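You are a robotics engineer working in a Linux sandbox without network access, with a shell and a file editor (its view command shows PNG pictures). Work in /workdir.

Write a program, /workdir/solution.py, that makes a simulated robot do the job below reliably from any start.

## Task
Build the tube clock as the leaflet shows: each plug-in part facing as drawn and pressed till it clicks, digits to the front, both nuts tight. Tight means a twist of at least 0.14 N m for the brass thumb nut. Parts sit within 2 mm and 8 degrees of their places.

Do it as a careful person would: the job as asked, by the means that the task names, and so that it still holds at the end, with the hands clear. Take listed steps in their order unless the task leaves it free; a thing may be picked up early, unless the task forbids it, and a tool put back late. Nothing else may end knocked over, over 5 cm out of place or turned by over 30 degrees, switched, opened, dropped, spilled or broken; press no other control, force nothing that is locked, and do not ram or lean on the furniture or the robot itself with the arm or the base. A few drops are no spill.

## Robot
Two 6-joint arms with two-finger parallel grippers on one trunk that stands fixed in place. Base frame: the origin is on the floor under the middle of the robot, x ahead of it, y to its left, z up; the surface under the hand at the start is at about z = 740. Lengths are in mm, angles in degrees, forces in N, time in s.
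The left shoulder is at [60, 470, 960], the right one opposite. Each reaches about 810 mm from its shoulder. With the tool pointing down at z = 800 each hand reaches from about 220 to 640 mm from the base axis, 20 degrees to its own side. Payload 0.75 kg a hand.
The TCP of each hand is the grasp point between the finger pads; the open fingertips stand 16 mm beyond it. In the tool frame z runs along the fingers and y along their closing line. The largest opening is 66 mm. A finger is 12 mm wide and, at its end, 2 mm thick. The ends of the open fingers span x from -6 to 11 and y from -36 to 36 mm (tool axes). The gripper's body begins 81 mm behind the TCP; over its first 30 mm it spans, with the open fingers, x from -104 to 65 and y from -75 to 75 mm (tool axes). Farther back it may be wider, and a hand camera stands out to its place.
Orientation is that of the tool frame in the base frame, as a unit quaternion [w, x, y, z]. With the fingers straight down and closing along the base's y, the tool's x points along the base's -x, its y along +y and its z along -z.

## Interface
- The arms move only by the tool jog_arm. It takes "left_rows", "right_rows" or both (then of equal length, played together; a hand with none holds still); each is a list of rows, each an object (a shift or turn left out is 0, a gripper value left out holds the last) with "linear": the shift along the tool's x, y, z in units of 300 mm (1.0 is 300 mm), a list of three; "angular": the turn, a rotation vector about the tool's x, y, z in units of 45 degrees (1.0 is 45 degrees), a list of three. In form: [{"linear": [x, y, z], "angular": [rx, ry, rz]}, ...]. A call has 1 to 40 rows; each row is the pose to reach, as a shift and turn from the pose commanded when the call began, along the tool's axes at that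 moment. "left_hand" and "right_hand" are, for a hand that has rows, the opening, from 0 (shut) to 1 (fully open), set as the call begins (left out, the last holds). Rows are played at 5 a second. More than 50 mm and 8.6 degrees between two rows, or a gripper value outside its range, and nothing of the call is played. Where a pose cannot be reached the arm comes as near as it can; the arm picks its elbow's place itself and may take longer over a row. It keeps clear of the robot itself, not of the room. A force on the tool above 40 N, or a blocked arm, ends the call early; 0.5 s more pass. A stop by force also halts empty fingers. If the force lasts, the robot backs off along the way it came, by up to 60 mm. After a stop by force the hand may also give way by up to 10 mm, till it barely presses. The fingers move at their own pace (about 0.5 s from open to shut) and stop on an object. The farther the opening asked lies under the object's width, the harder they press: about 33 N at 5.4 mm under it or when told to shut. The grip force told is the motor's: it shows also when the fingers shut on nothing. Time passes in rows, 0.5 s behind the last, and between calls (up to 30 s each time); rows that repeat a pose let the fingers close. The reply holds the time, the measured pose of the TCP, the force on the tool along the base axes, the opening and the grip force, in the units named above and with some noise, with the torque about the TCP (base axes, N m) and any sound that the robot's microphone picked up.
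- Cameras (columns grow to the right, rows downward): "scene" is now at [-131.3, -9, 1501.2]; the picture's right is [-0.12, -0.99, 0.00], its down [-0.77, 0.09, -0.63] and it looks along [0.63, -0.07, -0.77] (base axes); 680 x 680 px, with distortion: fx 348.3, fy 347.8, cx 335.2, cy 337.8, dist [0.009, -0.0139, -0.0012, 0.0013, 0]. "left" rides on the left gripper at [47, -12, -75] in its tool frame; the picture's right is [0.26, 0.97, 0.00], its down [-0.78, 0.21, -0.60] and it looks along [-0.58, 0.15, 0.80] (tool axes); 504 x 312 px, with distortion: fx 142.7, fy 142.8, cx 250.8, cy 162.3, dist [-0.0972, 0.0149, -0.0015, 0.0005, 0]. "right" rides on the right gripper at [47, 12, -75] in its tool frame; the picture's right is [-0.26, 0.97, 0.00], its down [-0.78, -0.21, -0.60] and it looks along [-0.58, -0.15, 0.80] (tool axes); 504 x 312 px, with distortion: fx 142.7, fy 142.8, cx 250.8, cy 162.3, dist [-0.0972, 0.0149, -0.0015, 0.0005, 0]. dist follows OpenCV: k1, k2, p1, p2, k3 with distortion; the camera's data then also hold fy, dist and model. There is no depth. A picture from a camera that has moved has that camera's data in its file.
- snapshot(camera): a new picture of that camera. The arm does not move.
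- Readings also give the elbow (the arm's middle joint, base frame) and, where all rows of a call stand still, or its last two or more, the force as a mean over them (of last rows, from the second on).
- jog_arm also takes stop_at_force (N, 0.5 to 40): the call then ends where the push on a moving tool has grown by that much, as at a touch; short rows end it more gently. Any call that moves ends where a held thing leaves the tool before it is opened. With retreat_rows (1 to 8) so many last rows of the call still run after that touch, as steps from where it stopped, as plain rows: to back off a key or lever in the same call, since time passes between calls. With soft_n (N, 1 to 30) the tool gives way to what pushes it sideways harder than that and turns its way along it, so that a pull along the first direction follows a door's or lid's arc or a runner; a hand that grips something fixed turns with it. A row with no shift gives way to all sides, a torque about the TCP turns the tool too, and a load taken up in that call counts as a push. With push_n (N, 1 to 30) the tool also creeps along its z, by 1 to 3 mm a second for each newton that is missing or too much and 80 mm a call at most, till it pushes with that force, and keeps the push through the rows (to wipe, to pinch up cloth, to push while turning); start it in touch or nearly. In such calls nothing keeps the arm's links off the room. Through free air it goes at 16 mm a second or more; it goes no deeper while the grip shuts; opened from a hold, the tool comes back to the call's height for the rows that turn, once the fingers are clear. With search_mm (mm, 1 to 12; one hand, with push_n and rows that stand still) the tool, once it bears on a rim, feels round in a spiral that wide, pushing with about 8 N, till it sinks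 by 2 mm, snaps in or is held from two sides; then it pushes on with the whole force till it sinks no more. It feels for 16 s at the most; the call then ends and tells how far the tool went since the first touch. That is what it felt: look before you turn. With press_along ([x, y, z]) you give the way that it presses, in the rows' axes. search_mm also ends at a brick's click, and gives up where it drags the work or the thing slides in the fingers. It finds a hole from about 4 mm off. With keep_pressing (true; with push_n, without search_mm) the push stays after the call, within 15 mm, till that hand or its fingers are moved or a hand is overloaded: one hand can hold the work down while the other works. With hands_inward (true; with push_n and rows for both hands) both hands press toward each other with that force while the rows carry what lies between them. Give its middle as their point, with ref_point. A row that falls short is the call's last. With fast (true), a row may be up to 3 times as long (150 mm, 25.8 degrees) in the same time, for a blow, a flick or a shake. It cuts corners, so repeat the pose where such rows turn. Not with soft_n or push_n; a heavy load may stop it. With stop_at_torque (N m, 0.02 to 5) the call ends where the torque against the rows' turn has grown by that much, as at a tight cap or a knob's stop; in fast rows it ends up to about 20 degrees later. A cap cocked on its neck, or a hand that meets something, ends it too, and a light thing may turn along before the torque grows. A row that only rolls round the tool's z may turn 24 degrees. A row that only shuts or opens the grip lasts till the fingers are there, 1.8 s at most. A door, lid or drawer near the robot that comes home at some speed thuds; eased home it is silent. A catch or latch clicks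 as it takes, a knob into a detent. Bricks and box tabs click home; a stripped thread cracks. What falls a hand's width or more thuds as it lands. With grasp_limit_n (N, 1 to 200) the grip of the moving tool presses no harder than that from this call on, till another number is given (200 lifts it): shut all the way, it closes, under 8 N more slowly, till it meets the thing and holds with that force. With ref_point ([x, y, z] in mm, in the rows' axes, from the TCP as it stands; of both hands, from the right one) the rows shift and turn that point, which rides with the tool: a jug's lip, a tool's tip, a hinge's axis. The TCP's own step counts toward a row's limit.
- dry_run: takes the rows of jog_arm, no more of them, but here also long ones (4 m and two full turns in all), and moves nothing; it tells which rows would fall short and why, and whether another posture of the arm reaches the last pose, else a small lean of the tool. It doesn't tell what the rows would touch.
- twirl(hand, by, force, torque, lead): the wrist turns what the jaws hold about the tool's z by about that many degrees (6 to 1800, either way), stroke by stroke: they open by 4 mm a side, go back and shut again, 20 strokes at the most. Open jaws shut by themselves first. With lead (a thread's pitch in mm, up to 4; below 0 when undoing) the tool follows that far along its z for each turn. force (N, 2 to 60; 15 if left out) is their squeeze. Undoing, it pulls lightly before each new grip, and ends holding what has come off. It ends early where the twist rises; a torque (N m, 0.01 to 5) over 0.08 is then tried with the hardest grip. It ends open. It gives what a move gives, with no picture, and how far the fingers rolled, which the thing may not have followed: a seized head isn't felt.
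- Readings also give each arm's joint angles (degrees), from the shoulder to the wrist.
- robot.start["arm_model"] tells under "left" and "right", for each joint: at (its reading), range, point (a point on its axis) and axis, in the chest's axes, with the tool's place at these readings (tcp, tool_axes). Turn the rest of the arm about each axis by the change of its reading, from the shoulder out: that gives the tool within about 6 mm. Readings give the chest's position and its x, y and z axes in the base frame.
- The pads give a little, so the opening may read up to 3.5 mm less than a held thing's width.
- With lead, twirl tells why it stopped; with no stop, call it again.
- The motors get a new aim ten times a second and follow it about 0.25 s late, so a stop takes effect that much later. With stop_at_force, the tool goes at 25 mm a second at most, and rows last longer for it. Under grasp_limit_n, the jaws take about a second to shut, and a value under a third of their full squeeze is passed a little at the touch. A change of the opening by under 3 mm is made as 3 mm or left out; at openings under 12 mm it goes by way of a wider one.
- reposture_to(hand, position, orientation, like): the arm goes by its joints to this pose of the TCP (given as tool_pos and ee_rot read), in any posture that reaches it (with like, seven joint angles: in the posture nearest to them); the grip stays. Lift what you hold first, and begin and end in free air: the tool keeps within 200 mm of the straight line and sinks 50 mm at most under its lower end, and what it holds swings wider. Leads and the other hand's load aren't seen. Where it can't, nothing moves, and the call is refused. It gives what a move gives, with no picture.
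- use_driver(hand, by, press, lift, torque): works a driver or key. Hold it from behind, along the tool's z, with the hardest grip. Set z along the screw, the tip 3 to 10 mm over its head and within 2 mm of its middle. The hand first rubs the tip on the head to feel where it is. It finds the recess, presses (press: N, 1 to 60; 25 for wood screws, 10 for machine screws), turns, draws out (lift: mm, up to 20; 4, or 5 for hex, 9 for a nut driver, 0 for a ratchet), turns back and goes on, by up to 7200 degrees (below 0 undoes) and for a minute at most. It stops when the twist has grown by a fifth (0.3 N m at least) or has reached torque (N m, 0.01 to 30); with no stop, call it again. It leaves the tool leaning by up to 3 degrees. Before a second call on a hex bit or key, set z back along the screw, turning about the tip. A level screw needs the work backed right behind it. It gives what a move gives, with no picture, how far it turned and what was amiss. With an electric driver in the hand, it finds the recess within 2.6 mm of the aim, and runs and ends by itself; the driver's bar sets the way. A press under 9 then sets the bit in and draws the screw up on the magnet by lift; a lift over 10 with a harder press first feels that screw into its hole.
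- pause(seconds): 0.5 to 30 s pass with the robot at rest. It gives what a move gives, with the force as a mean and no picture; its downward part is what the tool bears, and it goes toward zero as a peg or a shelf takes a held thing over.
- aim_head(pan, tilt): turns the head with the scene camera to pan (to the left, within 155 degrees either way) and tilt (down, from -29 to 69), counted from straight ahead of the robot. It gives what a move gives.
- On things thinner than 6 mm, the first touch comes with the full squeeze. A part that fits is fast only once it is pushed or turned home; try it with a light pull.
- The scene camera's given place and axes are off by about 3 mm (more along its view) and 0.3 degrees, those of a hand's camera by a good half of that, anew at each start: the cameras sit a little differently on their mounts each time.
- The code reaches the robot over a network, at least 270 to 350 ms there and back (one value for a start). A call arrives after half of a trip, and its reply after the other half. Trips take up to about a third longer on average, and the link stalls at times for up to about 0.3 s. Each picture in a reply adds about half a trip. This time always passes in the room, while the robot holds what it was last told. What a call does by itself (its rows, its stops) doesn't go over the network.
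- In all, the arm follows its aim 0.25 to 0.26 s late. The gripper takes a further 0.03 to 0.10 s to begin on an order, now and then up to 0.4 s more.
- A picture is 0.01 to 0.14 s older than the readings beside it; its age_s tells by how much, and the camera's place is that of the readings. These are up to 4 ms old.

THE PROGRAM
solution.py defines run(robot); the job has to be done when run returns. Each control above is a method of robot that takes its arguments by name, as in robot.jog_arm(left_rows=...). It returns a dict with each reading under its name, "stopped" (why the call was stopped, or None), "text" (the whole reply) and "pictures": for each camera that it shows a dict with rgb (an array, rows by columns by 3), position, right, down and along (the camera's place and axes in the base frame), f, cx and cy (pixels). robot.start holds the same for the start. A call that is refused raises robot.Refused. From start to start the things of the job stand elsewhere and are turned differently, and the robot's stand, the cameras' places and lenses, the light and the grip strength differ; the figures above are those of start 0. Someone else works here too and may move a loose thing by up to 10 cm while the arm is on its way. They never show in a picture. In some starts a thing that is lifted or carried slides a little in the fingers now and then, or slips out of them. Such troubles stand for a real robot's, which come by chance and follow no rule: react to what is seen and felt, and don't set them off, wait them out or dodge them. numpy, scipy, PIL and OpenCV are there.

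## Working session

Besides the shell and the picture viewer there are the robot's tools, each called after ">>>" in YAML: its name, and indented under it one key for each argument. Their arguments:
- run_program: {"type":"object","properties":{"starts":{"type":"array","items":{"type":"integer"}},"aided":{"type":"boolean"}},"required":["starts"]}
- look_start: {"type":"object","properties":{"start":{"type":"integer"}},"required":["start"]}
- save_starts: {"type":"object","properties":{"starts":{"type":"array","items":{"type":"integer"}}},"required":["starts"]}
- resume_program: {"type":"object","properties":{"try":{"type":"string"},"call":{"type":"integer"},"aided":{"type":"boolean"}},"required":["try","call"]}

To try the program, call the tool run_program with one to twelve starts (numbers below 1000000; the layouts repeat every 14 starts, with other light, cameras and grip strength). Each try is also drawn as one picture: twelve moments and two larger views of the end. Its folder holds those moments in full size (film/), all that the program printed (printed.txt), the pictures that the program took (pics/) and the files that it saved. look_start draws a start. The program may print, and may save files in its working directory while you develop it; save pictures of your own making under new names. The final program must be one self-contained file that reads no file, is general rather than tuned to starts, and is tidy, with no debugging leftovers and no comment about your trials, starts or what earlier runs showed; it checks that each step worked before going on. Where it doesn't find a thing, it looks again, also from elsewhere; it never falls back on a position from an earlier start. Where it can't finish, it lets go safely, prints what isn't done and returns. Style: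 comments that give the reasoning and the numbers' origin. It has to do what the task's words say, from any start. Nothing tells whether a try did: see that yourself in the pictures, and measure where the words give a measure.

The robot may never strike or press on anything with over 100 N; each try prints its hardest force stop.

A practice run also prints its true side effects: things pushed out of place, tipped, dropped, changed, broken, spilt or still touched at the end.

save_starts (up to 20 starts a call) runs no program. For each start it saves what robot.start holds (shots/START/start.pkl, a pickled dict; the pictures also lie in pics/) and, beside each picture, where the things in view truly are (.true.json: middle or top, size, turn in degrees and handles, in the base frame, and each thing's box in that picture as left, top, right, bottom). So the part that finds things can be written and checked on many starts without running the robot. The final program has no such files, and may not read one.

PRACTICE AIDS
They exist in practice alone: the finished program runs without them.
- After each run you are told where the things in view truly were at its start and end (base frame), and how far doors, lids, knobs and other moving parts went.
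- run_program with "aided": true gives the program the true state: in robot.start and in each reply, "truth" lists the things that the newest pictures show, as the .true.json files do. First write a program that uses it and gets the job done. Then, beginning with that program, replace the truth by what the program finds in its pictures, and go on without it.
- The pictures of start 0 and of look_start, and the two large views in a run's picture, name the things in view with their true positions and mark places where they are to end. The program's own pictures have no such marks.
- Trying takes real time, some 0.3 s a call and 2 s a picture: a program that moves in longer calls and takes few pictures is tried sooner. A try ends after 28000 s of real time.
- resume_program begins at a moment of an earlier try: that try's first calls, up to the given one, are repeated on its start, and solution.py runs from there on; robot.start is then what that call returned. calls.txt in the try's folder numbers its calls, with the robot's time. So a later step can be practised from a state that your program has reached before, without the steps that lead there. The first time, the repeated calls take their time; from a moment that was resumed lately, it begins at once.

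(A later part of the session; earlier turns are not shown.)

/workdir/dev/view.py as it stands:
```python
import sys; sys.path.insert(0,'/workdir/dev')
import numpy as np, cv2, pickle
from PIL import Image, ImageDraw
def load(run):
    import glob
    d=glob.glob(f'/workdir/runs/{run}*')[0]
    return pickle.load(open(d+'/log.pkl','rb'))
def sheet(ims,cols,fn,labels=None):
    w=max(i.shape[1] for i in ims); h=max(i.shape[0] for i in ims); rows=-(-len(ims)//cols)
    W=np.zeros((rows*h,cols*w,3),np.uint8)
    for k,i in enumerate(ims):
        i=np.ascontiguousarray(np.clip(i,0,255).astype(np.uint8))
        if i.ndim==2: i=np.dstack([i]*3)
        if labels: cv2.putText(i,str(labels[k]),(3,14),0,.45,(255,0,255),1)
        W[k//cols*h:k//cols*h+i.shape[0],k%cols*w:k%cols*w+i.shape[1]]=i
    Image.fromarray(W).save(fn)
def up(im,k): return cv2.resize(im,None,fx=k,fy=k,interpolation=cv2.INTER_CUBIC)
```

```bash
cd /workdir; cat src/70_bench.py src/75_plan.py src/80_job.py
```

```text
# ----------------------------------------------------------------------------
# What is known of the bench.
# ----------------------------------------------------------------------------

# The part of the table that the arms reach, as its middle and its half sizes.
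BENCH, BENCH_SPAN = np.array([515.0, -50.0, TABLE]), np.array([275.0, 470.0])
# How far a thing that stands on the table may be from upright and from its height (mm and degrees).
ON_TABLE = (0.5, 0.1, 0.1)


class Trouble(Exception):
    """A step went wrong in a way that another try may mend."""


def upright(frame, height):
    return level(frame[0, 3], frame[1, 3], height, yaw_of(frame))


def apart(frame, other):
    return norm(frame[:2, 3] - other[:2, 3])


class Thing:
    """A part; frame is the pose of its foot, on the base once it is mounted and else in the room."""

    tight = False

    def __init__(self, kind, frame):
        self.kind, self.frame = kind, frame

    def cloud(self):
        size = self.kind.size
        return box_points((-size[0], -size[-2], 0), (size[0], size[-2], size[-1]), 15)


class Bench:
    def __init__(self, link):
        self.link, self.lens = link, Lens(link.robot.start["pictures"]["scene"])
        self.lens.blur, self.amiss = 0.6, np.zeros(3)
        self.base = self.rack = self.rest = None
        self.loose, self.mounted, self.decoys, self.clutter = [], [], [], []

    def wanted(self, name):
        """The places on the base that still lack this kind of part."""
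        return [level(*place) for place in dict(STEPS)[name]
                if not any(thing.kind.name == name and apart(thing.frame, pose(place)) < 5 for thing in self.mounted)]

    def clock(self):
        """The model of the base with what is on it."""
        return BASE + [solid.moved(*thing.frame[:3, 3]) for thing in self.mounted for solid in thing.kind.solids]

    def boxes(self, but=None):
        """All that the hands must keep clear of."""
        boxes = [(thing.frame, thing.kind.size) for thing in self.loose if thing is not but]
        if but is None or but.kind.name != "base":
            boxes += [(self.base, KINDS["base"].size)] + [(self.base @ level(x, RING_Y, 0), (12, RING_TOP)) for x in RINGS]
            boxes += [(self.base @ level(side * STUD_X, STUD_Y, 0), (2.5, STUD)) for side in (1, -1)]
            boxes += [(self.base @ thing.frame, thing.kind.size) for thing in self.mounted if thing is not but]
        if self.rest is not None and (but is None or but.kind.name != "plate"):
            boxes.append((self.rest, (85, 30, 12)))
        return boxes + ([] if self.rack is None else [(self.rack, KINDS["rack"].size)])

    def picture(self):
        picture = self.link.call("snapshot", camera="scene")["pictures"]["scene"]
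        return Shot(picture["rgb"], self.lens, shifted(camera_pose(picture), self.amiss))

    def find_large(self, shot, kind, solids, sketch=None):
        """The pose at which a large thing fits a picture best, if it fits well."""
        best = 0.3, None
        for score, frame in search(shot, kind, BENCH, BENCH_SPAN, 3, sketch):
            match = fit(shot, solids, frame, (20, 20, *ON_TABLE, 10), (2, 1, 0), judged=0)
            if score * match.score > best[0] and match.shown > 0.5:
                best = score * match.score, upright(match.frame, frame[2, 3])
        return best[1]

    def find_base(self, shot):
        """Looks where the base stood before it looks everywhere."""
        if self.base is not None:
            match = fit(shot, self.clock(), upright(self.base, TABLE), (10, 10, *ON_TABLE, 5), (2, 1, 0), judged=0)
            if match.score > 0.55:
                return upright(match.frame, TABLE)
        return self.find_large(shot, KINDS["base"], self.clock(), self.clock() if self.mounted else None)

    def survey(self, shot):
        """Takes stock of all things in a picture of the bench.  What it does not show is kept as known."""
        base = self.find_base(shot)
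        if base is None:
            raise Trouble("the base is not in sight")
        self.base = base
        shot = shot.without(shot.cover(self.clock(), base, 1))
        if self.rack is None:
            self.rack = self.find_large(shot, KINDS["rack"], FULL_RACK)
            if self.rack is not None:
                self.loose += [Thing(KINDS["tube"], self.rack @ level(x, y, 5)) for x, y in HOLES]
        tubes = [thing for thing in self.loose if thing.kind.name == "tube"]
        self.loose = list(tubes)
        if self.rack is not None:
            shot = shot.without(shot.cover(FULL_RACK, self.rack, 1))
        if self.wanted("plate"):
            plate = self.find_large(shot, KINDS["plate"], RESTING_PLATE)
            if plate is not None:
                self.loose.append(Thing(KINDS["plate"], plate))
                self.rest = upright(plate, TABLE)
                shot = shot.without(shot.cover(PLATE, plate, 1))
        self.clutter = specks(shot, BENCH, BENCH_SPAN)
        self.loose += self.small_parts(shot, BENCH, BENCH_SPAN)

    def small_parts(self, shot, middle, span):
        """Hands the specks out to the kinds of part still wanted, the best fits first."""
        kinds = [KINDS[name] for name, _ in STEPS[:-1] if name != "plate" and self.wanted(name)]
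        offers = [(score, kind, frame) for kind in kinds for score, frame in search(shot, kind, middle, span, 6)]
        found = []
        for score, kind, frame in sorted(offers, key=lambda offer: -offer[0]):
            if (score > 0.55 and sum(thing.kind is kind for thing in found) < len(self.wanted(kind.name))
                    and all(apart(frame, thing.frame) > 14 for thing in found)
                    and all(thing.kind is not kind or apart(frame, thing.frame) > 14 for thing in self.decoys)):
                found.append(Thing(kind, frame))
        return found


# ----------------------------------------------------------------------------
# Choosing a grip: one that an arm can reach and has room for, both where the
# thing lies and where it is to go.
# ----------------------------------------------------------------------------

# The outline of a finger's pad, from 35 mm up round the tip and back.
PAD = np.vstack([np.linspace(a, b, 40) for a, b in (((-14.6, 0, -18), (-2, 0, 17)), ((-2, 0, 17), (10, 0, 17)),
                                                    ((10, 0, 17), (17, 0, -18)))])
# Leaning to the camera's side, the hand clears the table up to 45 degrees; the other way its long side dips early.
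LEANS = (0, 5, 10, 15, 20, 25, 30, 35, 40, 45, -5, -10, -15, -20)
ALL_ROUND = np.arange(0, 360, 15)
# How high above a part's foot the fingertips end.  A socket's rim stands 4 mm above a seated foot; the chip is too
# low to be held above that, and is pressed home from on top.
TIP_HEIGHTS = {"chip": 3.0, "red module": 5.5, "blue module": 5.0, "buzzer": 5.5, "sleeve": 8.0, "nut": 2.5, "tube": 45.0}


class Grip:
    """The tool's pose in a thing's frame, with its lowest point at low and the pads centred on point below top."""

    def __init__(self, point, axes, low, top, width, gape, cost):
        pad = PAD @ axes.T
        lift = low - pad[:, 2].min()
        touching = pad[pad[:, 2] + lift < top]
        self.tool = pose((*(point - (touching.min(0) + touching.max(0))[:2] / 2), lift), axes)
        self.width, self.opening, self.cost = width, min(width + gape, WIDEST), cost


def grips(kind, rough=False):
    """The ways to hold a thing; rough ones only serve to bring it nearer."""
    if kind.name == "base":
        # The base is wider than the hand opens.  The notch between its two middle rings is near its centre.
        return [Grip((0, RING_Y), pointing(heading, lean), BOARD + 4, RING_TOP, 19, 15, 0.5 * abs(lean))
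                for heading in (0, 180) for lean in LEANS if abs(lean) <= 20]
    if kind.name == "plate":
        # The fingers go into two holes and take the web between them; a finger fits a hole up to 34 degrees of lean.
        return [Grip((x, RING_Y), pointing(heading, lean) @ turn(X * roll), -4.5, 3, width, 18,
                     0.05 * abs(x) + 0.15 * abs(lean) + 0.5 * abs(roll))
                for x, width in ((0, 5), (30.5, 14), (-30.5, 14)) for heading in (90, 270)
                for lean in (0, 8, 15, 20, 25, 30, 34, -8, -15) for roll in (0, 6, -6, 12, -12)]
    low, top = TIP_HEIGHTS[kind.name], min(kind.size[-1], 62)
    if len(kind.size) == 2:
        sides = [(heading, kind.size[0], 0) for heading in ALL_ROUND]
    elif rough:
        # A light part turns square to the pads when they meet it a little askew.
        sides = [(90 * k + askew, kind.size[1 - k % 2], askew) for k in range(4) for askew in (0, 8, -8, 15, -15)]
    else:
        sides = [(0, kind.size[1], 0), (180, kind.size[1], 0)]
    steepest = 45 if rough else 15 if kind.name in PLUGS else 25
    return [Grip((0, 0), pointing(heading, lean), min(low, 2.5) if rough and low < 10 else low, top, 2 * half, 14,
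                 0.15 * abs(lean) + 0.1 * max(-lean, 0) + 0.3 * abs(askew) + 0.5 * max(lean - 40, 0))
            for heading, half, askew in sides for lean in LEANS if lean <= steepest]


def reach_cost(arm, tool, lift=0.0):
    """Counts against a pose near the end of a joint's range, where the arm is stretched and least exact."""
    joints = arm.solve(tool)
    if joints is None or (lift and arm.leeway(shifted(tool, Z * lift)) < 0):
        return np.inf
    leeway = np.minimum(joints - LOWEST, HIGHEST - joints).min()
    return np.inf if leeway < 0 else 0.3 * max(14 - leeway, 0) + 0.01 * abs(joints[5])


def room_cost(tool, opening, boxes, least=1.5):
    """Counts against a pose with little room round the hand."""
    cloud = carry(tool, hand_points(opening))
    body = cloud[-len(BODY_POINTS):]
    room = min(room_around(cloud, boxes), room_around(body, boxes) - 5, body[:, 2].min() - TABLE - 5)
    # The leaflets stand along the far edge of the mats, 690 mm out, and lean back by some 20 degrees.
    beyond = (body[:, 0] - 690 - 0.35 * (body[:, 2] - TABLE)).max()
    return np.inf if room < least else 1.5 * max(6 - room, 0) + 0.2 * max(beyond + 15, 0)


def plan(arms, thing, goals, boxes, rough=False, lift=25.0):
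    """The best (arm, grip, goal) to take a thing to one of the goals, each (cost, pose); None if there is none."""
    offers = []
    for arm in arms:
        starts = [(grip.cost + reach_cost(arm, thing.frame @ grip.tool, 15), grip) for grip in grips(thing.kind, rough)]
        for cost, grip in sorted(starts, key=lambda start: start[0]):
            if cost < np.inf:
                offers.append((cost, arm, grip))
    best = np.inf, None
    for cost, arm, grip in sorted(offers, key=lambda offer: offer[0]):
        if cost > best[0]:
            break
        start = thing.frame @ grip.tool
        cost += room_cost(start, grip.opening, boxes)
        if cost > best[0] or cost == np.inf:
            continue
        spin = arm.solve(start)[5]
        ends = [(extra + reach_cost(arm, goal @ grip.tool, lift), goal) for extra, goal in goals if cost + extra < best[0]]
        for more, goal in sorted(ends, key=lambda end: end[0]):
            if cost + more >= best[0]:
                break
            more += 0.01 * abs(arm.solve(goal @ grip.tool)[5] - spin) + room_cost(goal @ grip.tool, grip.width + 7, boxes, 0.5)
            if cost + more < best[0]:
                best = cost + more, (arm, grip, goal)
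    return best[1]


# ----------------------------------------------------------------------------
# Handling: looking closely, taking, carrying and letting go.
# ----------------------------------------------------------------------------

# Where the base is built on: across the robot, digits toward it, near enough for both arms to reach all of it.
WORK_PLACE = (300.0, -20.0, -90.0)
# Views for calibration as (distance, spin, lean, toward); between them they work every joint.
VIEWS = [(230, 0, 0, 0), (190, 60, 0, 0), (180, 100, 25, 100), (170, 0, 30, 0), (180, -100, 25, -100),
         (170, -40, 25, 70), (170, 40, 25, -70)]


class Handling:
    def __init__(self, robot):
        self.link = Link(robot)
        self.arms = [Arm(self.link, side) for side in ("left", "right")]
        self.bench = Bench(self.link)
        self.anchors = []

    def other(self, arm):
        return self.arms[arm is self.arms[0]]

    def ready(self):
        return [arm for arm in self.arms if len(arm.views) >= 4]

    def go(self, arm, target):
        """Moves a hand and its load through free air."""
        if not self.other(arm).parked and self.other(arm).held is None:
            self.park(self.other(arm))
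        self.fly(arm, target)

    def fly(self, arm, target):
        thing = arm.held
        load = None if thing is None else carry(arm.hold, thing.cloud())
        reply = travel(arm, target, [] if self.bench.base is None else self.bench.boxes(thing), load)
        self.check_hold(arm)
        if reply["stopped"]:
            raise Trouble(f"the {arm.side} arm was stopped: {reply['stopped']}")

    def park(self, arm):
        """Puts a hand beside the bench, out of the other's way and out of the head camera's view."""
        if not arm.parked:
            self.fly(arm, pose((300, np.sign(arm.shoulder[1]) * 430, 960), pointing(0)))
            arm.parked = True

    def survey(self):
        for arm in self.arms:
            self.park(arm)
        self.bench.survey(self.bench.picture())

    def learn_arm(self, arm, views):
        """Looks at the base from several sides, to learn how far the arm's readings are off."""
        bench = self.bench
        arm.grip(WIDEST)
        for distance, spin, lean, toward in views:
            for farther in range(0, 121, 20):
                tool = view_pose(arm, carry(bench.base, 15 * Z), distance + farther, spin, lean, toward)
                # Before calibration the hand may be 20 mm from where it is read.
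                if tool is not None and room_around(carry(tool, hand_points(WIDEST)), bench.boxes()) > 35:
                    break
            else:
                continue
            self.go(arm, tool)
            shot = arm.look()
            match = fit(shot, BASE, slide(shot, BASE, bench.base, 30, 1.5)[1], (10, 10, 10, 5, 5, 5), (3, 1.5, 0.7, 0), rounds=5)
            if match.score < 0.75:
                continue
            if not arm.views:
                find_blur(shot, BASE, match.frame)
            arm.views.append((arm.joints.copy(), inv(shot.camera) @ match.frame, match.sure, len(self.anchors) - 1))
            arm.mount = find_mount(arm.lens, arm.brightest, arm.told_mount)
            places = calibrate(self.arms, self.anchors)
            bench.base = level(*places[-1, :2], TABLE, places[-1, 2])

    def anchor(self):
        """Notes where the head camera sees the base, as a start for calibration."""
        self.survey()
        self.anchors.append((*self.bench.base[:2, 3], yaw_of(self.bench.base)))

    def see_base(self, arm, shot):
        """Measures the base in a hand's picture."""
        bench, model = self.bench, self.bench.clock()
        if arm.held is not None:
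            shot = shot.without(shot.cover(arm.held.kind.solids, arm.tool @ arm.hold))
        other = self.other(arm)
        if other.held is not None:
            shot = shot.without(grow(finger_mask(shot.lens, inv(other.tool) @ shot.camera, other.opening), 2))
        known = upright(bench.base, TABLE)
        match = fit(shot, model, bench.base, (4, 4, 1.5, 0.3, 0.3, 2), (1.5, 0.7, 0), known)
        if match.score < 0.7:
            known = slide(shot, model, known, 40, 1.5)[1]
            match = max(match, fit(shot, model, known, (10, 10, 1.5, 0.3, 0.3, 8), (3, 1.5, 0.7, 0)), key=score_of)
        if match.score < 0.55 or match.shown < 0.1:
            raise Trouble("the base is not where it was")
        bench.base = match.frame

    def see_loose(self, arm, thing, span):
        """Measures a thing that lies within span of where it was last seen."""
        kind, shot, height = thing.kind, arm.look(), thing.frame[2, 3]
        starts = [thing.frame]
        if kind.name == "base":
            self.see_base(arm, shot)
            thing.frame = upright(self.bench.base, TABLE)
            return
        if kind.name == "tube":
            shot = self.only_tube(shot, thing)
        elif kind.large:
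            starts.append(slide(shot, kind.sketch, thing.frame, span, 1.5)[1])
        else:
            reach = span * shot.lens.focus[0] / norm(thing.frame[:3, 3] - shot.camera[:3, 3])
            turns = kind.turns if span > 10 else [0]
            starts = [max((spot(shot, kind.solids, thing.frame @ level(0, 0, 0, yaw), reach) for yaw in turns),
                          key=lambda entry: entry[0])[1]]
        solids = TUBE if kind.name == "tube" else kind.solids
        doubt = (4, 4, *ON_TABLE, 0.01 if kind.round or kind.name == "tube" else 8)
        match = max((fit(shot, solids, start, doubt, (2, 1, 0)) for start in starts), key=score_of)
        if match.score < 0.65 or match.shown < 0.3:
            raise Trouble(f"the {kind.name} is not where it was")
        thing.frame = upright(match.frame, height)

    def only_tube(self, shot, tube):
        """Hides the other tubes from a picture, as far as they do not stand behind this one."""
        def distance(thing):
            return apart(thing.frame, shot.camera)

        own = shot.cover([Solid((0, 0, 7), 11, 55, "glass")], tube.frame, 0)
        for thing in self.bench.loose:
            if thing.kind is tube.kind and thing is not tube:
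                cover = shot.cover([Solid((0, 0, 9.5), 11, 66, "glass")], thing.frame, 1)
                shot = shot.without(cover if distance(thing) < distance(tube) else cover & ~own)
        return shot

    def see_held(self, arm, shot):
        """Measures how the held thing sits in the fingers.  The pads fix it across them; along them it may slide."""
        kind = arm.held.kind
        doubt = (3, 3, 1.5, 2, 3, 2) if kind.large else (1.5, 0.5, 1, 0.5, 1.5, 0.5)
        match = fit(Shot(shot.image, shot.lens, arm.mount, shot.hidden), kind.solids, arm.hold, doubt, (2, 1, 0), arm.taken)
        if match.score > 0.6:
            arm.hold = match.frame
        return match.score

    def check_hold(self, arm):
        """The pads give by up to 3.5 mm; an opening under that tells of empty fingers."""
        if arm.held is not None and arm.opening < max(arm.width - 5, 1.8):
            name, arm.held = arm.held.kind.name, None
            raise Trouble(f"the {name} is no longer in the hand")

    def take(self, thing, goals, rough=False):
        """Takes a thing with a grip that serves for one of the goals.  Gives the arm and that goal, or None."""
        for _ in range(3):
            choice = plan(self.ready(), thing, goals, self.bench.boxes(thing), rough)
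            if choice is None:
                return None
            arm, grip, goal = choice
            planned = thing.frame
            arm.grip(grip.opening)
            self.go(arm, thing.frame @ grip.tool @ pose(-50 * Z))
            self.see_loose(arm, thing, 30)
            near = thing.frame @ grip.tool
            if abs(gap(thing.frame, planned)[5]) < 12 and arm.leeway(near) > 0 and room_cost(
                    near, grip.opening, self.bench.boxes(thing), 0) < np.inf:
                break
        else:
            raise Trouble(f"no steady view of the {thing.kind.name}")
        # The last look is taken with the fingertips just above the thing.
        above = 6 + thing.kind.size[-1] - carry(grip.tool, 17 * Z)[2]
        arm.move(thing.frame @ grip.tool @ pose(-above / -grip.tool[2, 2] * Z), pace=10)
        self.see_loose(arm, thing, 8)
        arm.settle(thing.frame @ grip.tool @ pose(-above / -grip.tool[2, 2] * Z), 1.2, 2)
        arm.move(thing.frame @ grip.tool, pace=4, free=False)
        arm.settle(thing.frame @ grip.tool, 0.8, 2)
        arm.grip(0)
        arm.held, arm.width, arm.hold = thing, grip.width, inv(arm.tool) @ thing.frame
        # The pads have drawn the thing to their middle.
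        arm.hold[1, 3] = inv(grip.tool)[1, 3]
        arm.taken = arm.hold
        if thing in self.bench.loose:
            self.bench.loose.remove(thing)
        self.check_hold(arm)
        arm.move(raised(arm, arm.tool, 15), pace=5, free=False)
        arm.move(raised(arm, arm.tool, 15), pace=8)
        self.check_hold(arm)
        return arm, goal

    def let_go(self, arm, gape=8):
        arm.ease()
        arm.grip(arm.opening + gape)
        arm.held = None
        arm.move(arm.tool @ pose(-14 * Z), pace=4, free=False)
        arm.move(arm.tool @ pose(-36 * Z), pace=12)

    def set_down(self, arm, goal):
        """Lowers the held thing on to a level place, 2 mm farther than it should go, and lets go."""
        thing = arm.held
        self.go(arm, shifted(goal @ inv(arm.hold), 18 * Z))
        arm.settle(shifted(goal @ inv(arm.hold), 14 * Z), 1.0, 2)
        self.check_hold(arm)
        arm.move(shifted(goal @ inv(arm.hold), -2 * Z), pace=3, free=False)
        thing.frame = upright(arm.tool @ arm.hold, goal[2, 3])
        self.let_go(arm, 14)
        if thing.kind.name == "base":
            self.bench.base = thing.frame
        else:
            self.bench.loose.append(thing)

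    def free_places(self, thing, avoid):
        """Goals on the open table, with room for the fingers round them and within easy reach."""
        bench = self.bench
        boxes = bench.boxes(thing) + [(avoid, (130, 55, 20))] + [(pose(place), (12, 10)) for place in bench.clutter]
        places = [np.array([x, y, TABLE]) for x in range(290, 521, 25) for y in range(-375, 376, 25)]
        places = [place for place in places if room_around(place[None] + 5 * Z, boxes) > 38
                  and min(norm((place - arm.shoulder)[:2]) for arm in self.ready()) < 540]
        places.sort(key=lambda place: norm(place - thing.frame[:3, 3]))
        return [(0.01 * norm(place - thing.frame[:3, 3]), level(*place, yaw)) for place in places[:6] for yaw in ALL_ROUND[::2]]

    def shift(self, thing, avoid):
        """Takes a part to a free place where it is easy to get at."""
        if thing.kind.name == "tube":
            holes = [self.bench.rack @ level(x, y, 5) for x, y in HOLES]
            goals = [(0.02 * min(apart(hole, pose(arm.shoulder)) for arm in self.arms), hole @ level(0, 0, 0, yaw))
                     for hole in holes for yaw in (-15, 0, 15) if all(apart(hole, other.frame) > 15 for other in self.bench.loose)]
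        else:
            goals = self.free_places(thing, avoid)
        taken = self.take(thing, goals, rough=True)
        if taken is None:
            raise Trouble(f"the {thing.kind.name} is out of reach")
        self.set_down(*taken)
```

```bash
cd /workdir; cat src/85_steps.py; cat dev/g.py dev/x.py dev/build.sh dev/common.py
```

```text
# ----------------------------------------------------------------------------
# The job.
# ----------------------------------------------------------------------------


class Job(Handling):
    def prepare(self):
        """Calibrates the arms and brings the base to where both can work on it."""
        bench = self.bench
        self.anchor()
        first = min(self.arms, key=lambda arm: apart(bench.base, pose(arm.shoulder)))
        self.learn_arm(first, VIEWS)
        bench.amiss[:2] += bench.base[:2, 3] - self.anchors[-1][:2]
        self.survey()
        self.place_base()
        self.anchor()
        self.learn_arm(first, VIEWS[3:6])
        self.learn_arm(self.other(first), VIEWS)
        bench.amiss[:2] += bench.base[:2, 3] - self.anchors[-1][:2]
        self.survey()

    def place_base(self):
        bench = self.bench

        def in_the_way(place):
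            return [thing for thing in bench.loose
                    if room_around(carry(thing.frame, thing.cloud()), [(place, (110, 35, 50))]) < 18]

        def cost(place):
            off = gap(place, level(*WORK_PLACE[:2], TABLE, WORK_PLACE[2]))
            return 0.2 * abs(off[0]) + 0.15 * abs(off[1]) + 0.2 * abs(off[5]) + 12 * len(in_the_way(place))

        x, y, yaw = WORK_PLACE
        place = min((level(x + dx, y + dy, TABLE, yaw + turned) for dx in range(0, 61, 15) for dy in range(-40, 61, 20)
                     for turned in (0, -10, 10)), key=cost)
        for thing in in_the_way(place):
            self.shift(thing, place)
        taken = self.take(Thing(KINDS["base"], upright(bench.base, TABLE)), [(0, place)])
        if taken is None:
            raise Trouble("the base is out of reach")
        self.see_held(taken[0], taken[0].look())
        self.set_down(*taken)

    def fetch(self, name):
        """Takes up a part of this kind.  Gives the arm and the part's pose on the base."""
        bench = self.bench
        things = [thing for thing in bench.loose if thing.kind.name == name]
        if not things:
            raise Trouble(f"no {name} is in sight")
        # The near row of tubes goes first, as it hides the far one.
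        thing = min(things, key=lambda thing: thing.frame[0, 3])
        for _ in range(3):
            if name == "tube":
                self.face_tube(thing)
            base = upright(bench.base, TABLE)
            taken = self.take(thing, [(self.seat_cost(name, seat), base @ seat @ level(0, 0, 0, yaw))
                                      for seat in bench.wanted(name) for yaw in (ALL_ROUND if thing.kind.round else [0])])
            if taken is not None:
                return taken[0], inv(base) @ taken[1]
            self.shift(thing, base)
        raise Trouble(f"no grip for the {name}")

    def seat_cost(self, name, seat):
        """A tube's seat beside another tube suits few grips, so it is filled as soon as one does."""
        beside = any(thing.kind.name == "tube" and apart(thing.frame, seat) < 30 for thing in self.bench.mounted)
        return 4.0 if name == "tube" and not beside else 0.0

    def face_tube(self, tube):
        """Measures which way a tube faces, from its stripe and its digit.  Views from the front tell it best."""
        bench, shots = self.bench, []
        arm = min(self.arms, key=lambda arm: apart(tube.frame, pose(arm.shoulder)))
        arm.grip(WIDEST)
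        for aside in (0, 18, -18):
            heading = yaw_of(tube.frame) + 90 + aside if shots else 0
            for turned, distance in ((turned, distance) for turned in (0, -15, 15, -30, 30) for distance in range(130, 200, 8)):
                axes = pointing(heading + turned, 30)
                sight = np.array([-0.3, -np.sign(arm.mount[1, 3]) * 0.08, 0.95]) * distance
                tool = pose(carry(tube.frame, 25 * Z) - axes @ (sight + arm.mount[:3, 3]), axes)
                if arm.leeway(tool) > 2 and room_around(carry(tool, hand_points(WIDEST)), bench.boxes()) > 10:
                    break
            else:
                continue
            self.go(arm, tool)
            shot = arm.look()
            self.see_rack(shot)
            shot = self.only_tube(shot, tube)
            if not shots:
                tube.frame = max((fit(shot, TUBE, tube.frame @ level(0, 0, 0, yaw), (1, 1, *ON_TABLE, 8), (0.5,), rounds=2, judged=0.5)
                                  for yaw in range(0, 360, 15)), key=score_of).frame
            match = fit(shot, TUBE, tube.frame, (1, 1, *ON_TABLE, 15), (1, 0, 0))
            if match.score < 0.5:
                raise Trouble("a tube is not where it was")
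            shots.append((yaw_of(match.frame), 1 / np.linalg.inv(match.sure)[5, 5]))
            yaws, weights = np.array(shots).T
            tube.frame = level(*match.frame[:2, 3], TABLE + 5, yaws[0] + np.average(wrap(yaws - yaws[0]), weights=weights))
        if not shots:
            raise Trouble("no view of a tube")

    def see_rack(self, shot):
        """Measures the rack in a hand's picture; its tubes go with it."""
        bench = self.bench
        tubes = [thing for thing in bench.loose if thing.kind.name == "tube"]
        model = RACK + [solid.moved(*(inv(bench.rack) @ tube.frame)[:3, 3]) for tube in tubes for solid in TUBE_SKETCH]
        match = fit(shot, model, slide(shot, model, bench.rack, 10, 1.5)[1], (6, 6, *ON_TABLE, 3), (2, 1, 0))
        if match.score < 0.45:
            raise Trouble("the rack is not where it was")
        rack = upright(match.frame, TABLE)
        for tube in tubes:
            tube.frame = rack @ inv(bench.rack) @ tube.frame
        bench.rack = rack

    def relative(self, arm, seat):
        """How far the held part is from its seat, along the base's axes."""
        return gap(inv(self.bench.base) @ arm.tool @ arm.hold, seat)

    def over_seat(self, arm, seat, height):
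        """The tool's pose that has the held part's foot at that height over its seat."""
        return self.bench.base @ pose((*seat[:2, 3], height), seat) @ inv(arm.hold)

    def see_both(self, arm):
        shot = arm.look()
        self.see_held(arm, shot)
        self.see_base(arm, shot)

    def line_up(self, arm, seat, height):
        """Brings the held part 3 mm above a height over its seat, seeing it and the base in the same pictures."""
        if norm(self.relative(arm, seat)[:2]) > 10:
            self.go(arm, self.over_seat(arm, seat, height + 25))
        else:
            arm.ease()
            arm.move(shifted(arm.tool, Z * (height + 10 - seat[2, 3] - self.relative(arm, seat)[2])), pace=4, free=False)
        for above in (8, 3):
            self.check_hold(arm)
            self.see_both(arm)
            arm.move(self.over_seat(arm, seat, height + above), pace=6)
        arm.settle(self.over_seat(arm, seat, height + 3), 0.5, 4)
        self.check_hold(arm)

    def push_home(self, arm, at, forces):
        """Presses harder and harder till the click."""
        for force in forces:
            if "snap" in self.link.heard:
                break
            arm.press(-Z * force, at)
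        return "snap" in self.link.heard

    def plug_in(self, arm, seat):
        """Sets a module or a tube into its socket and presses it till it clicks."""
        kind = arm.held.kind
        self.link.heard = ""
        for attempt in range(4):
            if kind.name in PLUGS:
                self.enter(arm, seat, RIM, attempt % 2)
            elif not self.enter(arm, seat, PLATE_SEAT + 3, attempt % 2, RIM - 1):
                continue
            if not self.push_home(arm, (3, 0, 13), (8, 15)):
                # On a rim, a harder push would only tip the part in the fingers.
                arm.ease()
                self.see_both(arm)
                if kind.name in PLUGS:
                    self.stands_between(arm, SEATED + 1, RIM)
                    if norm(self.relative(arm, seat)[:2]) > 1.5:
                        continue
                    if carry(inv(self.bench.base) @ arm.tool, PAD)[:, 2].min() < RIM + 1:
                        self.let_go(arm)
                        return self.press_on_top(arm, kind, seat)
                if not self.push_home(arm, (3, 0, 13), (20, 26)):
                    continue
            return self.let_go(arm)
        raise Trouble(f"the {kind.name} does not click home")

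    def enter(self, arm, seat, mouth, feeling, rest=None):
        """Takes the held part into an opening at that height, and on down to rest.  Tells whether it went in.

        An order to go on down slides a part that stands on the rim outward by 0.4 of the way, so the first
        step is short.
        """
        self.line_up(arm, seat, mouth)
        arm.move(self.over_seat(arm, seat, mouth - (2.5 if rest is None else 4)), pace=2, free=False)
        if feeling:
            self.feel_round(arm)
        if rest is None:
            return True
        for _ in range(3):
            if self.highest_hole(arm, seat) < mouth - 3:
                arm.move(self.over_seat(arm, seat, rest), pace=4, free=False)
                if self.highest_hole(arm, seat) < rest + 3:
                    return True
            self.feel_round(arm)
        return False

    def feel_round(self, arm):
        """Lets the arm's own spiral search find the opening."""
        arm.play([arm.order] * 3, push_n=4, search_mm=3.5, press_along=(arm.tool[:3, :3].T @ -Z).tolist())
        self.check_hold(arm)
        arm.ease()

    def stands_between(self, arm, low, high):
        """Mends the held part's pose from a touch.  What a picture gets wrong lies along its line of sight."""
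        seen = inv(self.bench.base) @ arm.tool
        height, sight = (seen @ arm.hold)[2, 3], arm.hold[:3, 3] - arm.mount[:3, 3]
        arm.hold = arm.taken = shifted(arm.hold, sight * (np.clip(height, low, high) - height) / (seen[2, :3] @ sight))

    def press_on_top(self, arm, kind, seat):
        """Presses on a module that the fingers could not follow into its socket."""
        arm.grip(0)
        self.see_base(arm, arm.look())
        axes = (inv(self.bench.base) @ arm.tool)[:3, :3]
        tool = self.bench.base @ seat @ Grip((0, 0), axes, kind.size[-1], kind.size[-1] + 3, 0, 0, 0).tool
        arm.move(shifted(tool, 8 * Z), pace=10)
        arm.settle(shifted(tool, 6 * Z), 0.8, 3)
        arm.move(shifted(tool, -2 * Z), pace=3, free=False)
        clicked = self.push_home(arm, (4, 0, 17), (8, 15, 21, 28))
        arm.ease()
        arm.move(arm.tool @ pose(-40 * Z), pace=8, free=False)
        if not clicked:
            raise Trouble(f"the {kind.name} does not click home")

    def slip_on(self, arm, seat):
        """Lets a sleeve, the plate or a nut down over the studs."""
        kind = arm.held.kind
        for _ in range(3):
            if self.enter(arm, seat, STUD, False, (NUT_LOOSE if kind.name == "nut" else seat[2, 3]) - 1):
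                return self.let_go(arm, 16)
        raise Trouble(f"the {kind.name} does not go over its stud")

    def highest_hole(self, arm, seat):
        """How high the held part's foot is; the plate's is taken at the stud that holds it up most."""
        self.check_hold(arm)
        self.see_both(arm)
        holes = [(side * STUD_X, STUD_Y, 0) for side in (1, -1)] if arm.held.kind.large else [(0, 0, 0)]
        return carry(inv(self.bench.base) @ arm.tool @ arm.hold, holes)[:, 2].max()

    def see_mounted(self, arm, kind, seat):
        """Measures a part on the base.  Gives the fit's score and the part's pose there."""
        shot = arm.look()
        self.see_base(arm, shot.without(shot.cover(kind.solids, self.bench.base @ seat)))
        shot = Shot(shot.image, shot.lens, inv(self.bench.base) @ shot.camera, shot.hidden)
        match = fit(shot, kind.solids, seat, (2, 2, 2, 1, 1, 0.01 if kind.round else 4), (1.5, 0.7, 0))
        return match.score, match.frame

    def mount(self, name):
        arm, seat = self.fetch(name)
        thing = arm.held
        if name in PLUGS or name == "tube":
            self.plug_in(arm, seat)
        else:
            self.slip_on(arm, seat)
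        thing.frame = pose((*seat[:2, 3], NUT_LOOSE if name == "nut" else seat[2, 3]))
        self.see_mounted(arm, thing.kind, thing.frame)
        self.bench.mounted.append(thing)
        print(f"{name}: in place")
        if name == "nut":
            self.run_down(thing)

    def over_nut(self, nut):
        """The arm on a nut's side, and a function that gives its tool's pose round the nut at a spin of the wrist."""
        place = carry(self.bench.base, nut.frame[:3, 3])
        arm = min(self.arms, key=lambda arm: norm(place - arm.shoulder))

        def tool(spin):
            at = carry(self.bench.base, nut.frame[:3, 3])
            return pose(at) @ Grip((0, 0), pointing(arm.outward(at) - spin), 2.0, 13, 0, 0, 0).tool
        return arm, tool

    def grip_nut(self, nut, spin):
        arm, tool = self.over_nut(nut)
        if norm(gap(arm.tool, tool(spin))[:3]) > 20:
            arm.grip(34)
            self.go(arm, shifted(tool(spin), 22 * Z))
        else:
            arm.move(shifted(tool(spin), 4 * Z))
        self.see_base(arm, arm.look())
        arm.move(tool(spin), pace=4, free=False)
        arm.settle(tool(spin), 0.8, 2)
        arm.grip(0)
        if abs(arm.opening - 19.5) > 2.5:
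            raise Trouble("the nut is not between the fingers")
        return arm

    def twist(self, arm, by, step, **options):
        """Turns the gripped nut clockwise about its own axis, which lies 3 mm off the wrist's."""
        start, axis = arm.tool, pose((3, 0, 0))
        path = [arm.solve(shifted(start @ axis @ pose(axes=turn(Z * angle)) @ inv(axis), -Z * 0.75 * angle / 360))
                for angle in np.arange(step, by + 0.1, step)]
        return arm.follow(path, free=False, **options)

    def run_down(self, nut):
        """Turns a nut down by strokes of the wrist till it meets the plate."""
        for _ in range(12):
            arm = self.grip_nut(nut, -150)
            reply = self.twist(arm, 300, 7.5, stop_at_torque=0.06)
            arm.ease()
            arm.grip(34)
            nut.frame[2, 3] = max(nut.frame[2, 3] - 0.62, NUT_SEAT)
            if reply["stopped"]:
                break
        else:
            raise Trouble("the nut does not come down")
        arm.move(arm.tool @ pose(-40 * Z), pace=8)

    def tighten(self, nut, far_nut):
        """Tightens a nut while the other hand holds the base by the other one; the base alone turns at 0.16 N m."""
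        bench = self.bench
        helper = self.over_nut(far_nut)[0]
        heading = heading_of((bench.base @ nut.frame - bench.base @ far_nut.frame)[:3, 3])
        grip = Grip((0, 0), pointing(heading, 35), 2.5, 13, 21, 14, 0)
        helper.grip(grip.opening)
        self.go(helper, pose((bench.base @ far_nut.frame)[:3, 3]) @ grip.tool @ pose(-25 * Z))
        self.see_base(helper, helper.look())
        tool = pose((bench.base @ far_nut.frame)[:3, 3]) @ grip.tool
        helper.move(tool, pace=4, free=False)
        helper.settle(tool, 0.8, 2)
        helper.grip(0)
        helper.held, helper.width = far_nut, 21
        arm = self.over_nut(nut)[0]
        # The hand's short side, the camera's, faces the other hand as far as the wrist's range allows.
        arm = self.grip_nut(nut, np.clip(wrap(arm.outward((bench.base @ nut.frame)[:3, 3]) - heading) - 40, -165, 85))
        twists = []
        while len(twists) < 16 and sum(twists[-2:]) < 2 * 0.25:
            arm.play([arm.order + 5 * np.eye(6)[5]] * 4)
            twists.append(arm.torque[2])
        self.let_go(arm, 14)
        self.let_go(helper, 14)
        reached = np.convolve(twists, (0.5, 0.5)).max()
        if reached < 0.19:
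            raise Trouble("the nut slips in the fingers")
        nut.tight = True
        print(f"nut: tight at {reached:.2f} N m")

    def build(self):
        if len(self.ready()) < 2:
            self.prepare()
        for name, _ in STEPS:
            while self.bench.wanted(name):
                self.mount(name)
            if name == "nut":
                nuts = [thing for thing in self.bench.mounted if thing.kind.name == "nut"]
                for nut, far_nut in (nuts, nuts[::-1]):
                    if not nut.tight:
                        self.tighten(nut, far_nut)
        self.survey()

# ---- dev harness
import pickle, os, sys, types, atexit, traceback, glob, copyreg
np.set_printoptions(suppress=True,precision=1,linewidth=200)
_out=open('out.txt','w'); _T0=time.process_time()
def _f(x):
    if isinstance(x,(float,np.floating)): return round(float(x),2)
    if isinstance(x,np.ndarray): return '['+' '.join(f'{v:.1f}' for v in x.ravel())+']'
    return x
def say(*a): print(*map(_f,a),file=_out,flush=True)
SHOTS=[]; MOVES=[]; TRUTH={}; NCALL=[0]; JOB=[None]
NAMES={'base':'clock base','plate':'gold cover plate','rack':'tube rack','chip':'controller chip','red module':'red power module','blue module':'blue timer module','buzzer':'round buzzer','sleeve':'black sleeve','nut':'brass thumb nut','tube':'digit tube'}
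_call=Link.call
def _logged(self,name,**kw):
    r=_call(self,name,**kw); NCALL[0]+=1
    if r.get('truth'): TRUTH['last']=r['truth']['things'] if isinstance(r['truth'],dict) else r['truth']
    if r.get('heard'): say('   HEARD',r['heard'],NCALL[0])
    extra=[l for l in r['text'].split('\n') if l.split(':')[0] not in r and 'joints allow' not in l and l.strip()]
    if name!='snapshot' and (extra or r['stopped'] or 'push_n' in kw): say('   call',NCALL[0],str(r['stopped'])[:90],str(extra)[:200] if extra else '',*[r[k] for k in r if 'since the first' in k])
    if name=='snapshot' and kw['camera']=='scene': SHOTS.append(dict(tag='scene',side='scene',picture=r['pictures']['scene'],rgb=r['pictures']['scene']['rgb'],call=NCALL[0],truth=TRUTH.get('last')))
    return r
Link.call=_logged
_look=Arm.look
def _look2(self):
    s=_look(self)
    SHOTS.append(dict(tag=sys._getframe(1).f_code.co_name,side=self.side,rgb=s.image.astype(np.uint8),camera=s.camera,joints=self.joints.copy(),opening=self.opening,mount=self.mount.copy(),blur=self.lens.blur,call=NCALL[0],truth=TRUTH.get('last'),held=self.held and (self.held.kind.name,self.hold.copy()),base=JOB[0].bench.base))
    return s
Arm.look=_look2
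_learn=Arm.learn
def _learn2(self,short,way,travel):
    MOVES.append((self.side,NCALL[0],self.joints.copy(),short.copy(),way.copy(),travel,self.sag.copy(),self.slack.copy(),self.opening,self.held and self.held.kind.name)); _learn(self,short,way,travel)
Arm.learn=_learn2
LAST={}
_fit=fit
def fit(*a,**k):
    m=_fit(*a,**k); LAST['m']=m; return m
def vs(name,F):
    c=[t for t in TRUTH.get('last') or [] if t['name']==NAMES[name]]
    if not c: return ''
    h=KINDS[name].size[-1] if name!='base' else 49; mid=carry(F,(0,0,h/2)); t=min(c,key=lambda t:norm(mid-t['centre']))
    d=mid-t['centre']; d[2]=mid[2]-sum(t['foot_top_z'])/2
    return f"err {_f(d)}"+('' if KINDS[name].round else f" {wrap(yaw_of(F)-t['yaw'],180 if name=='rack' else 360):.1f}")+(f" tilt {t['tilt']}" if t.get('tilt') else '')
def hook(cls,name,after=None,before=None):
    f=getattr(cls,name)
    def g(*a,**k):
        c=before(*a,**k) if before else None
        r=f(*a,**k)
        if after: after(r,c,*a,**k)
        return r
    setattr(cls,name,g)
def n_(): return f"#{len(SHOTS)-1}"
hook(Handling,'see_base',lambda r,c,j,arm,shot: VERB and say('   base',n_(),LAST['m'].score,LAST['m'].shown,'moved',gap(j.bench.base,c)[[0,1,2,5]],vs('base',j.bench.base)),lambda j,arm,shot:j.bench.base)
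hook(Handling,'see_loose',lambda r,c,j,arm,t,s: say('   loose',n_(),t.kind.name,LAST['m'].score,LAST['m'].shown,'moved',gap(t.frame,c)[[0,1,5]],vs(t.kind.name,t.frame)),lambda j,arm,t,s:t.frame)
hook(Handling,'see_held',lambda r,c,j,arm,shot: say('   held',n_(),r,'moved',gap(arm.hold,c),vs(arm.held.kind.name,arm.tool@arm.hold)),lambda j,arm,shot:arm.hold)
hook(Handling,'learn_arm',lambda r,c,j,arm,v: say('learn',arm.side,len(arm.views),'blur',arm.lens.blur,'mount',arm.mount[:3,3],'off',arm.offsets,vs('base',j.bench.base)))
hook(Handling,'survey',lambda r,c,j: say('survey',n_(),'base',vs('base',j.bench.base),'|'.join(t.kind.name[:4]+' '+(vs(t.kind.name,t.frame) or _f(t.frame[:2,3])) for t in j.bench.loose if t.kind.name!='tube'),'rack',j.bench.rack is not None and vs('rack',j.bench.rack)))
hook(Handling,'take',lambda r,c,j,t,*a,**k: r and say('  took',t.kind.name,'open',r[0].opening,'hold',r[0].hold[:3,3],'call',NCALL[0]))
hook(Job,'line_up',lambda r,c,j,arm,seat,h: say('  lined',j.relative(arm,seat)+Z.tolist().__add__([0,0,0])*np.array(seat[2,3]-h)))
hook(Job,'feel_round',lambda r,c,j,arm: say('  felt, F',arm.force))
hook(Job,'highest_hole',lambda r,c,j,arm,seat: say('  hole',r,j.relative(arm,seat),vs(arm.held.kind.name,arm.tool@arm.hold)))
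hook(Job,'face_tube',lambda r,c,j,t: say('  face',n_(),LAST['m'].score,vs('tube',t.frame)))
hook(Job,'see_mounted',lambda r,c,j,arm,k,seat: say('  mounted',n_(),k.name,r[0],gap(r[1],seat),'true',vs(k.name,j.bench.base@seat)))
hook(Arm,'press',lambda r,c,arm,F,*a,**k: say('   press',-F[2],'F',arm.force,'moved',gap(arm.tool,c)[:3],arm.held and 'z %.1f'%((inv(JOB[0].bench.base)@arm.tool@arm.hold)[2,3])),lambda arm,*a,**k:arm.tool)
_play=Arm.play
def _play2(self,*a,**k):
    r=_play(self,*a,**k)
    if sys._getframe(1).f_code.co_name=='tighten': say('   T',self.torque[2],'spin',self.joints[5],'lag',self.order[5]-self.joints[5],'F',self.force,'other T',JOB[0].other(self).torque[2],JOB[0].other(self).force)
    return r
Arm.play=_play2
hook(Job,'twist',lambda r,c,j,arm,*a,**k: say('  twist',arm.joints[5],'open',arm.opening,'T',arm.torque[2],[(t['foot_top_z'][0],t['yaw']) for t in TRUTH.get('last') or [] if 'nut' in t['name']]))
_plan=plan
def plan(arms,thing,*a,**k):
    r=_plan(arms,thing,*a,**k)
    say('  plan',thing.kind.name,thing.frame[:2,3],yaw_of(thing.frame),*(['none'] if r is None else [r[0].side,'lean %.0f roll %.0f'%tuple(-np.degrees(np.arcsin(r[1].tool[2,:2]))),'w',r[1].width,'to',r[2][:2,3],'leeway',r[0].leeway(thing.frame@r[1].tool),r[0].leeway(r[2]@r[1].tool)])); return r
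_print=print
def print(*a,**k):
    _print(*a,**k)
    if 'file' not in k: _print('>>',*a,'call',NCALL[0],'cpu',round(time.process_time()-_T0),file=_out,flush=True)
VERB=False
def dump(): pickle.dump(SHOTS,open('log.pkl','wb')); pickle.dump(MOVES,open('moves.pkl','wb'))
class _P(pickle.Pickler):
    def persistent_id(self,o):
        if isinstance(o,Kind): return ('kind',o.name)
        if isinstance(o,Lens): return ('lens',[k for k,v in self.lenses.items() if v is o][0],o.blur)
        if o is self.robot: return ('robot',)
def save(job):
    if NCALL[0]==0: return
    with open(f'state{NCALL[0]}.pkl','wb') as f:
        p=_P(f); p.robot=job.link.robot; p.lenses={a.side:a.lens for a in job.arms}|{'scene':job.bench.lens}; p.dump(job)
    if not os.path.exists('lenses.pkl'): pickle.dump({k:v.__dict__ for k,v in p.lenses.items()},open('lenses.pkl','wb'))
def restore(robot,run,call):
    d=glob.glob(f'/workdir/runs/{run}*/state{call}.pkl')[0]; L=pickle.load(open(os.path.dirname(d)+'/lenses.pkl','rb'))
    class U(pickle.Unpickler):
        def persistent_load(self,i):
            if i[0]=='kind': return KINDS[i[1]]
            if i[0]=='robot': return robot
            l=Lens.__new__(Lens); l.__dict__.update(L[i[1]]); l.blur=i[2]; return l
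    NCALL[0]=call; return U(open(d,'rb')).load()
hook(Job,'mount',None,lambda j,name:(say('==',name,'call',NCALL[0]),save(j)))
hook(Job,'tighten',None,lambda j,*a:(say('== tighten call',NCALL[0]),save(j)))
hook(Job,'place_base',None,lambda j,*a:(say('== place_base call',NCALL[0]),save(j)))
_m=types.ModuleType('sol'); sys.modules['sol']=_m
for _k,_v in list(globals().items()):
    if isinstance(_v,type) and _v.__module__==__name__: _v.__module__='sol'; setattr(_m,_k,_v)
def run(robot):
    job=JOB[0]=restore(robot,*RESUME) if RESUME else Job(robot)
    try: main(job)
    except Exception: say(*[l for l in traceback.format_exc().split('\n') if 'File' in l and not l.endswith('in g')][-5:],traceback.format_exc().split('\n')[-2]); _print('FAILED')
    finally: dump()
RESUME=None
def main(job): job.build()
RESUME=('030',549); VERB=True
def main(job):
    [t for t in job.bench.mounted if t.kind.name=='nut'][0].tight=True
    job.build()
#!/bin/bash
cd /workdir; cat src/[0-9]*.py "$@" > solution.py
import sys; sys.path.insert(0,'/workdir/dev')
from view import *
import glob,json,os
from scipy.spatial.transform import Rotation
for _f in sorted(glob.glob('/workdir/src/[0-9]*.py')): exec(compile(open(_f).read(),_f,'exec'))
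np.set_printoptions(suppress=True,precision=2,linewidth=200)
def q2R(q): return Rotation.from_quat([q[1],q[2],q[3],q[0]]).as_matrix()
def campose(p):
    u,_,v=np.linalg.svd(np.stack([p['right'],p['down'],p['along']],1)); return pose(p['position'],u@v)
def start(i): return pickle.load(open(f'/workdir/shots/{i}/start.pkl','rb'))
_S3=start(3); LENS={s:Lens(_S3['pictures'][s]) for s in ('left','right')}
def shot_of(d,lens=None):
    lens=lens or LENS[d['side']]
    return Shot(d['rgb'],lens,d['camera'],finger_mask(lens,d['mount'],d['opening']))
def crop(sh,p,r,size=240):
    c=sh.pixels(np.array(p,float)); k=size/(2*r*143/norm(np.array(p)-sh.camera[:3,3]))
    return cv2.warpAffine(sh.image,np.array([[k,0,size/2-k*c[0]],[0,k,size/2-k*c[1]]]),(size,size),flags=cv2.INTER_CUBIC)

def lenses(run):
    d=glob.glob(f'/workdir/runs/{run}*')[0]; L=pickle.load(open(d+'/lenses.pkl','rb')); out={}
    for k,v in L.items():
        out[k]=Lens.__new__(Lens); out[k].__dict__.update(v)
    return out
def shots(run):
    S=load(run); L=lenses(run)
    for d in S:
        if d['side']!='scene':
            L[d['side']].blur=d['blur']; d['lens']=L[d['side']]
    return S
def shot_of(d,lens=None):
    lens=lens or d.get('lens') or LENS[d['side']]
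    return Shot(d['rgb'],lens,d['camera'],finger_mask(lens,d['mount'],d['opening']))
```

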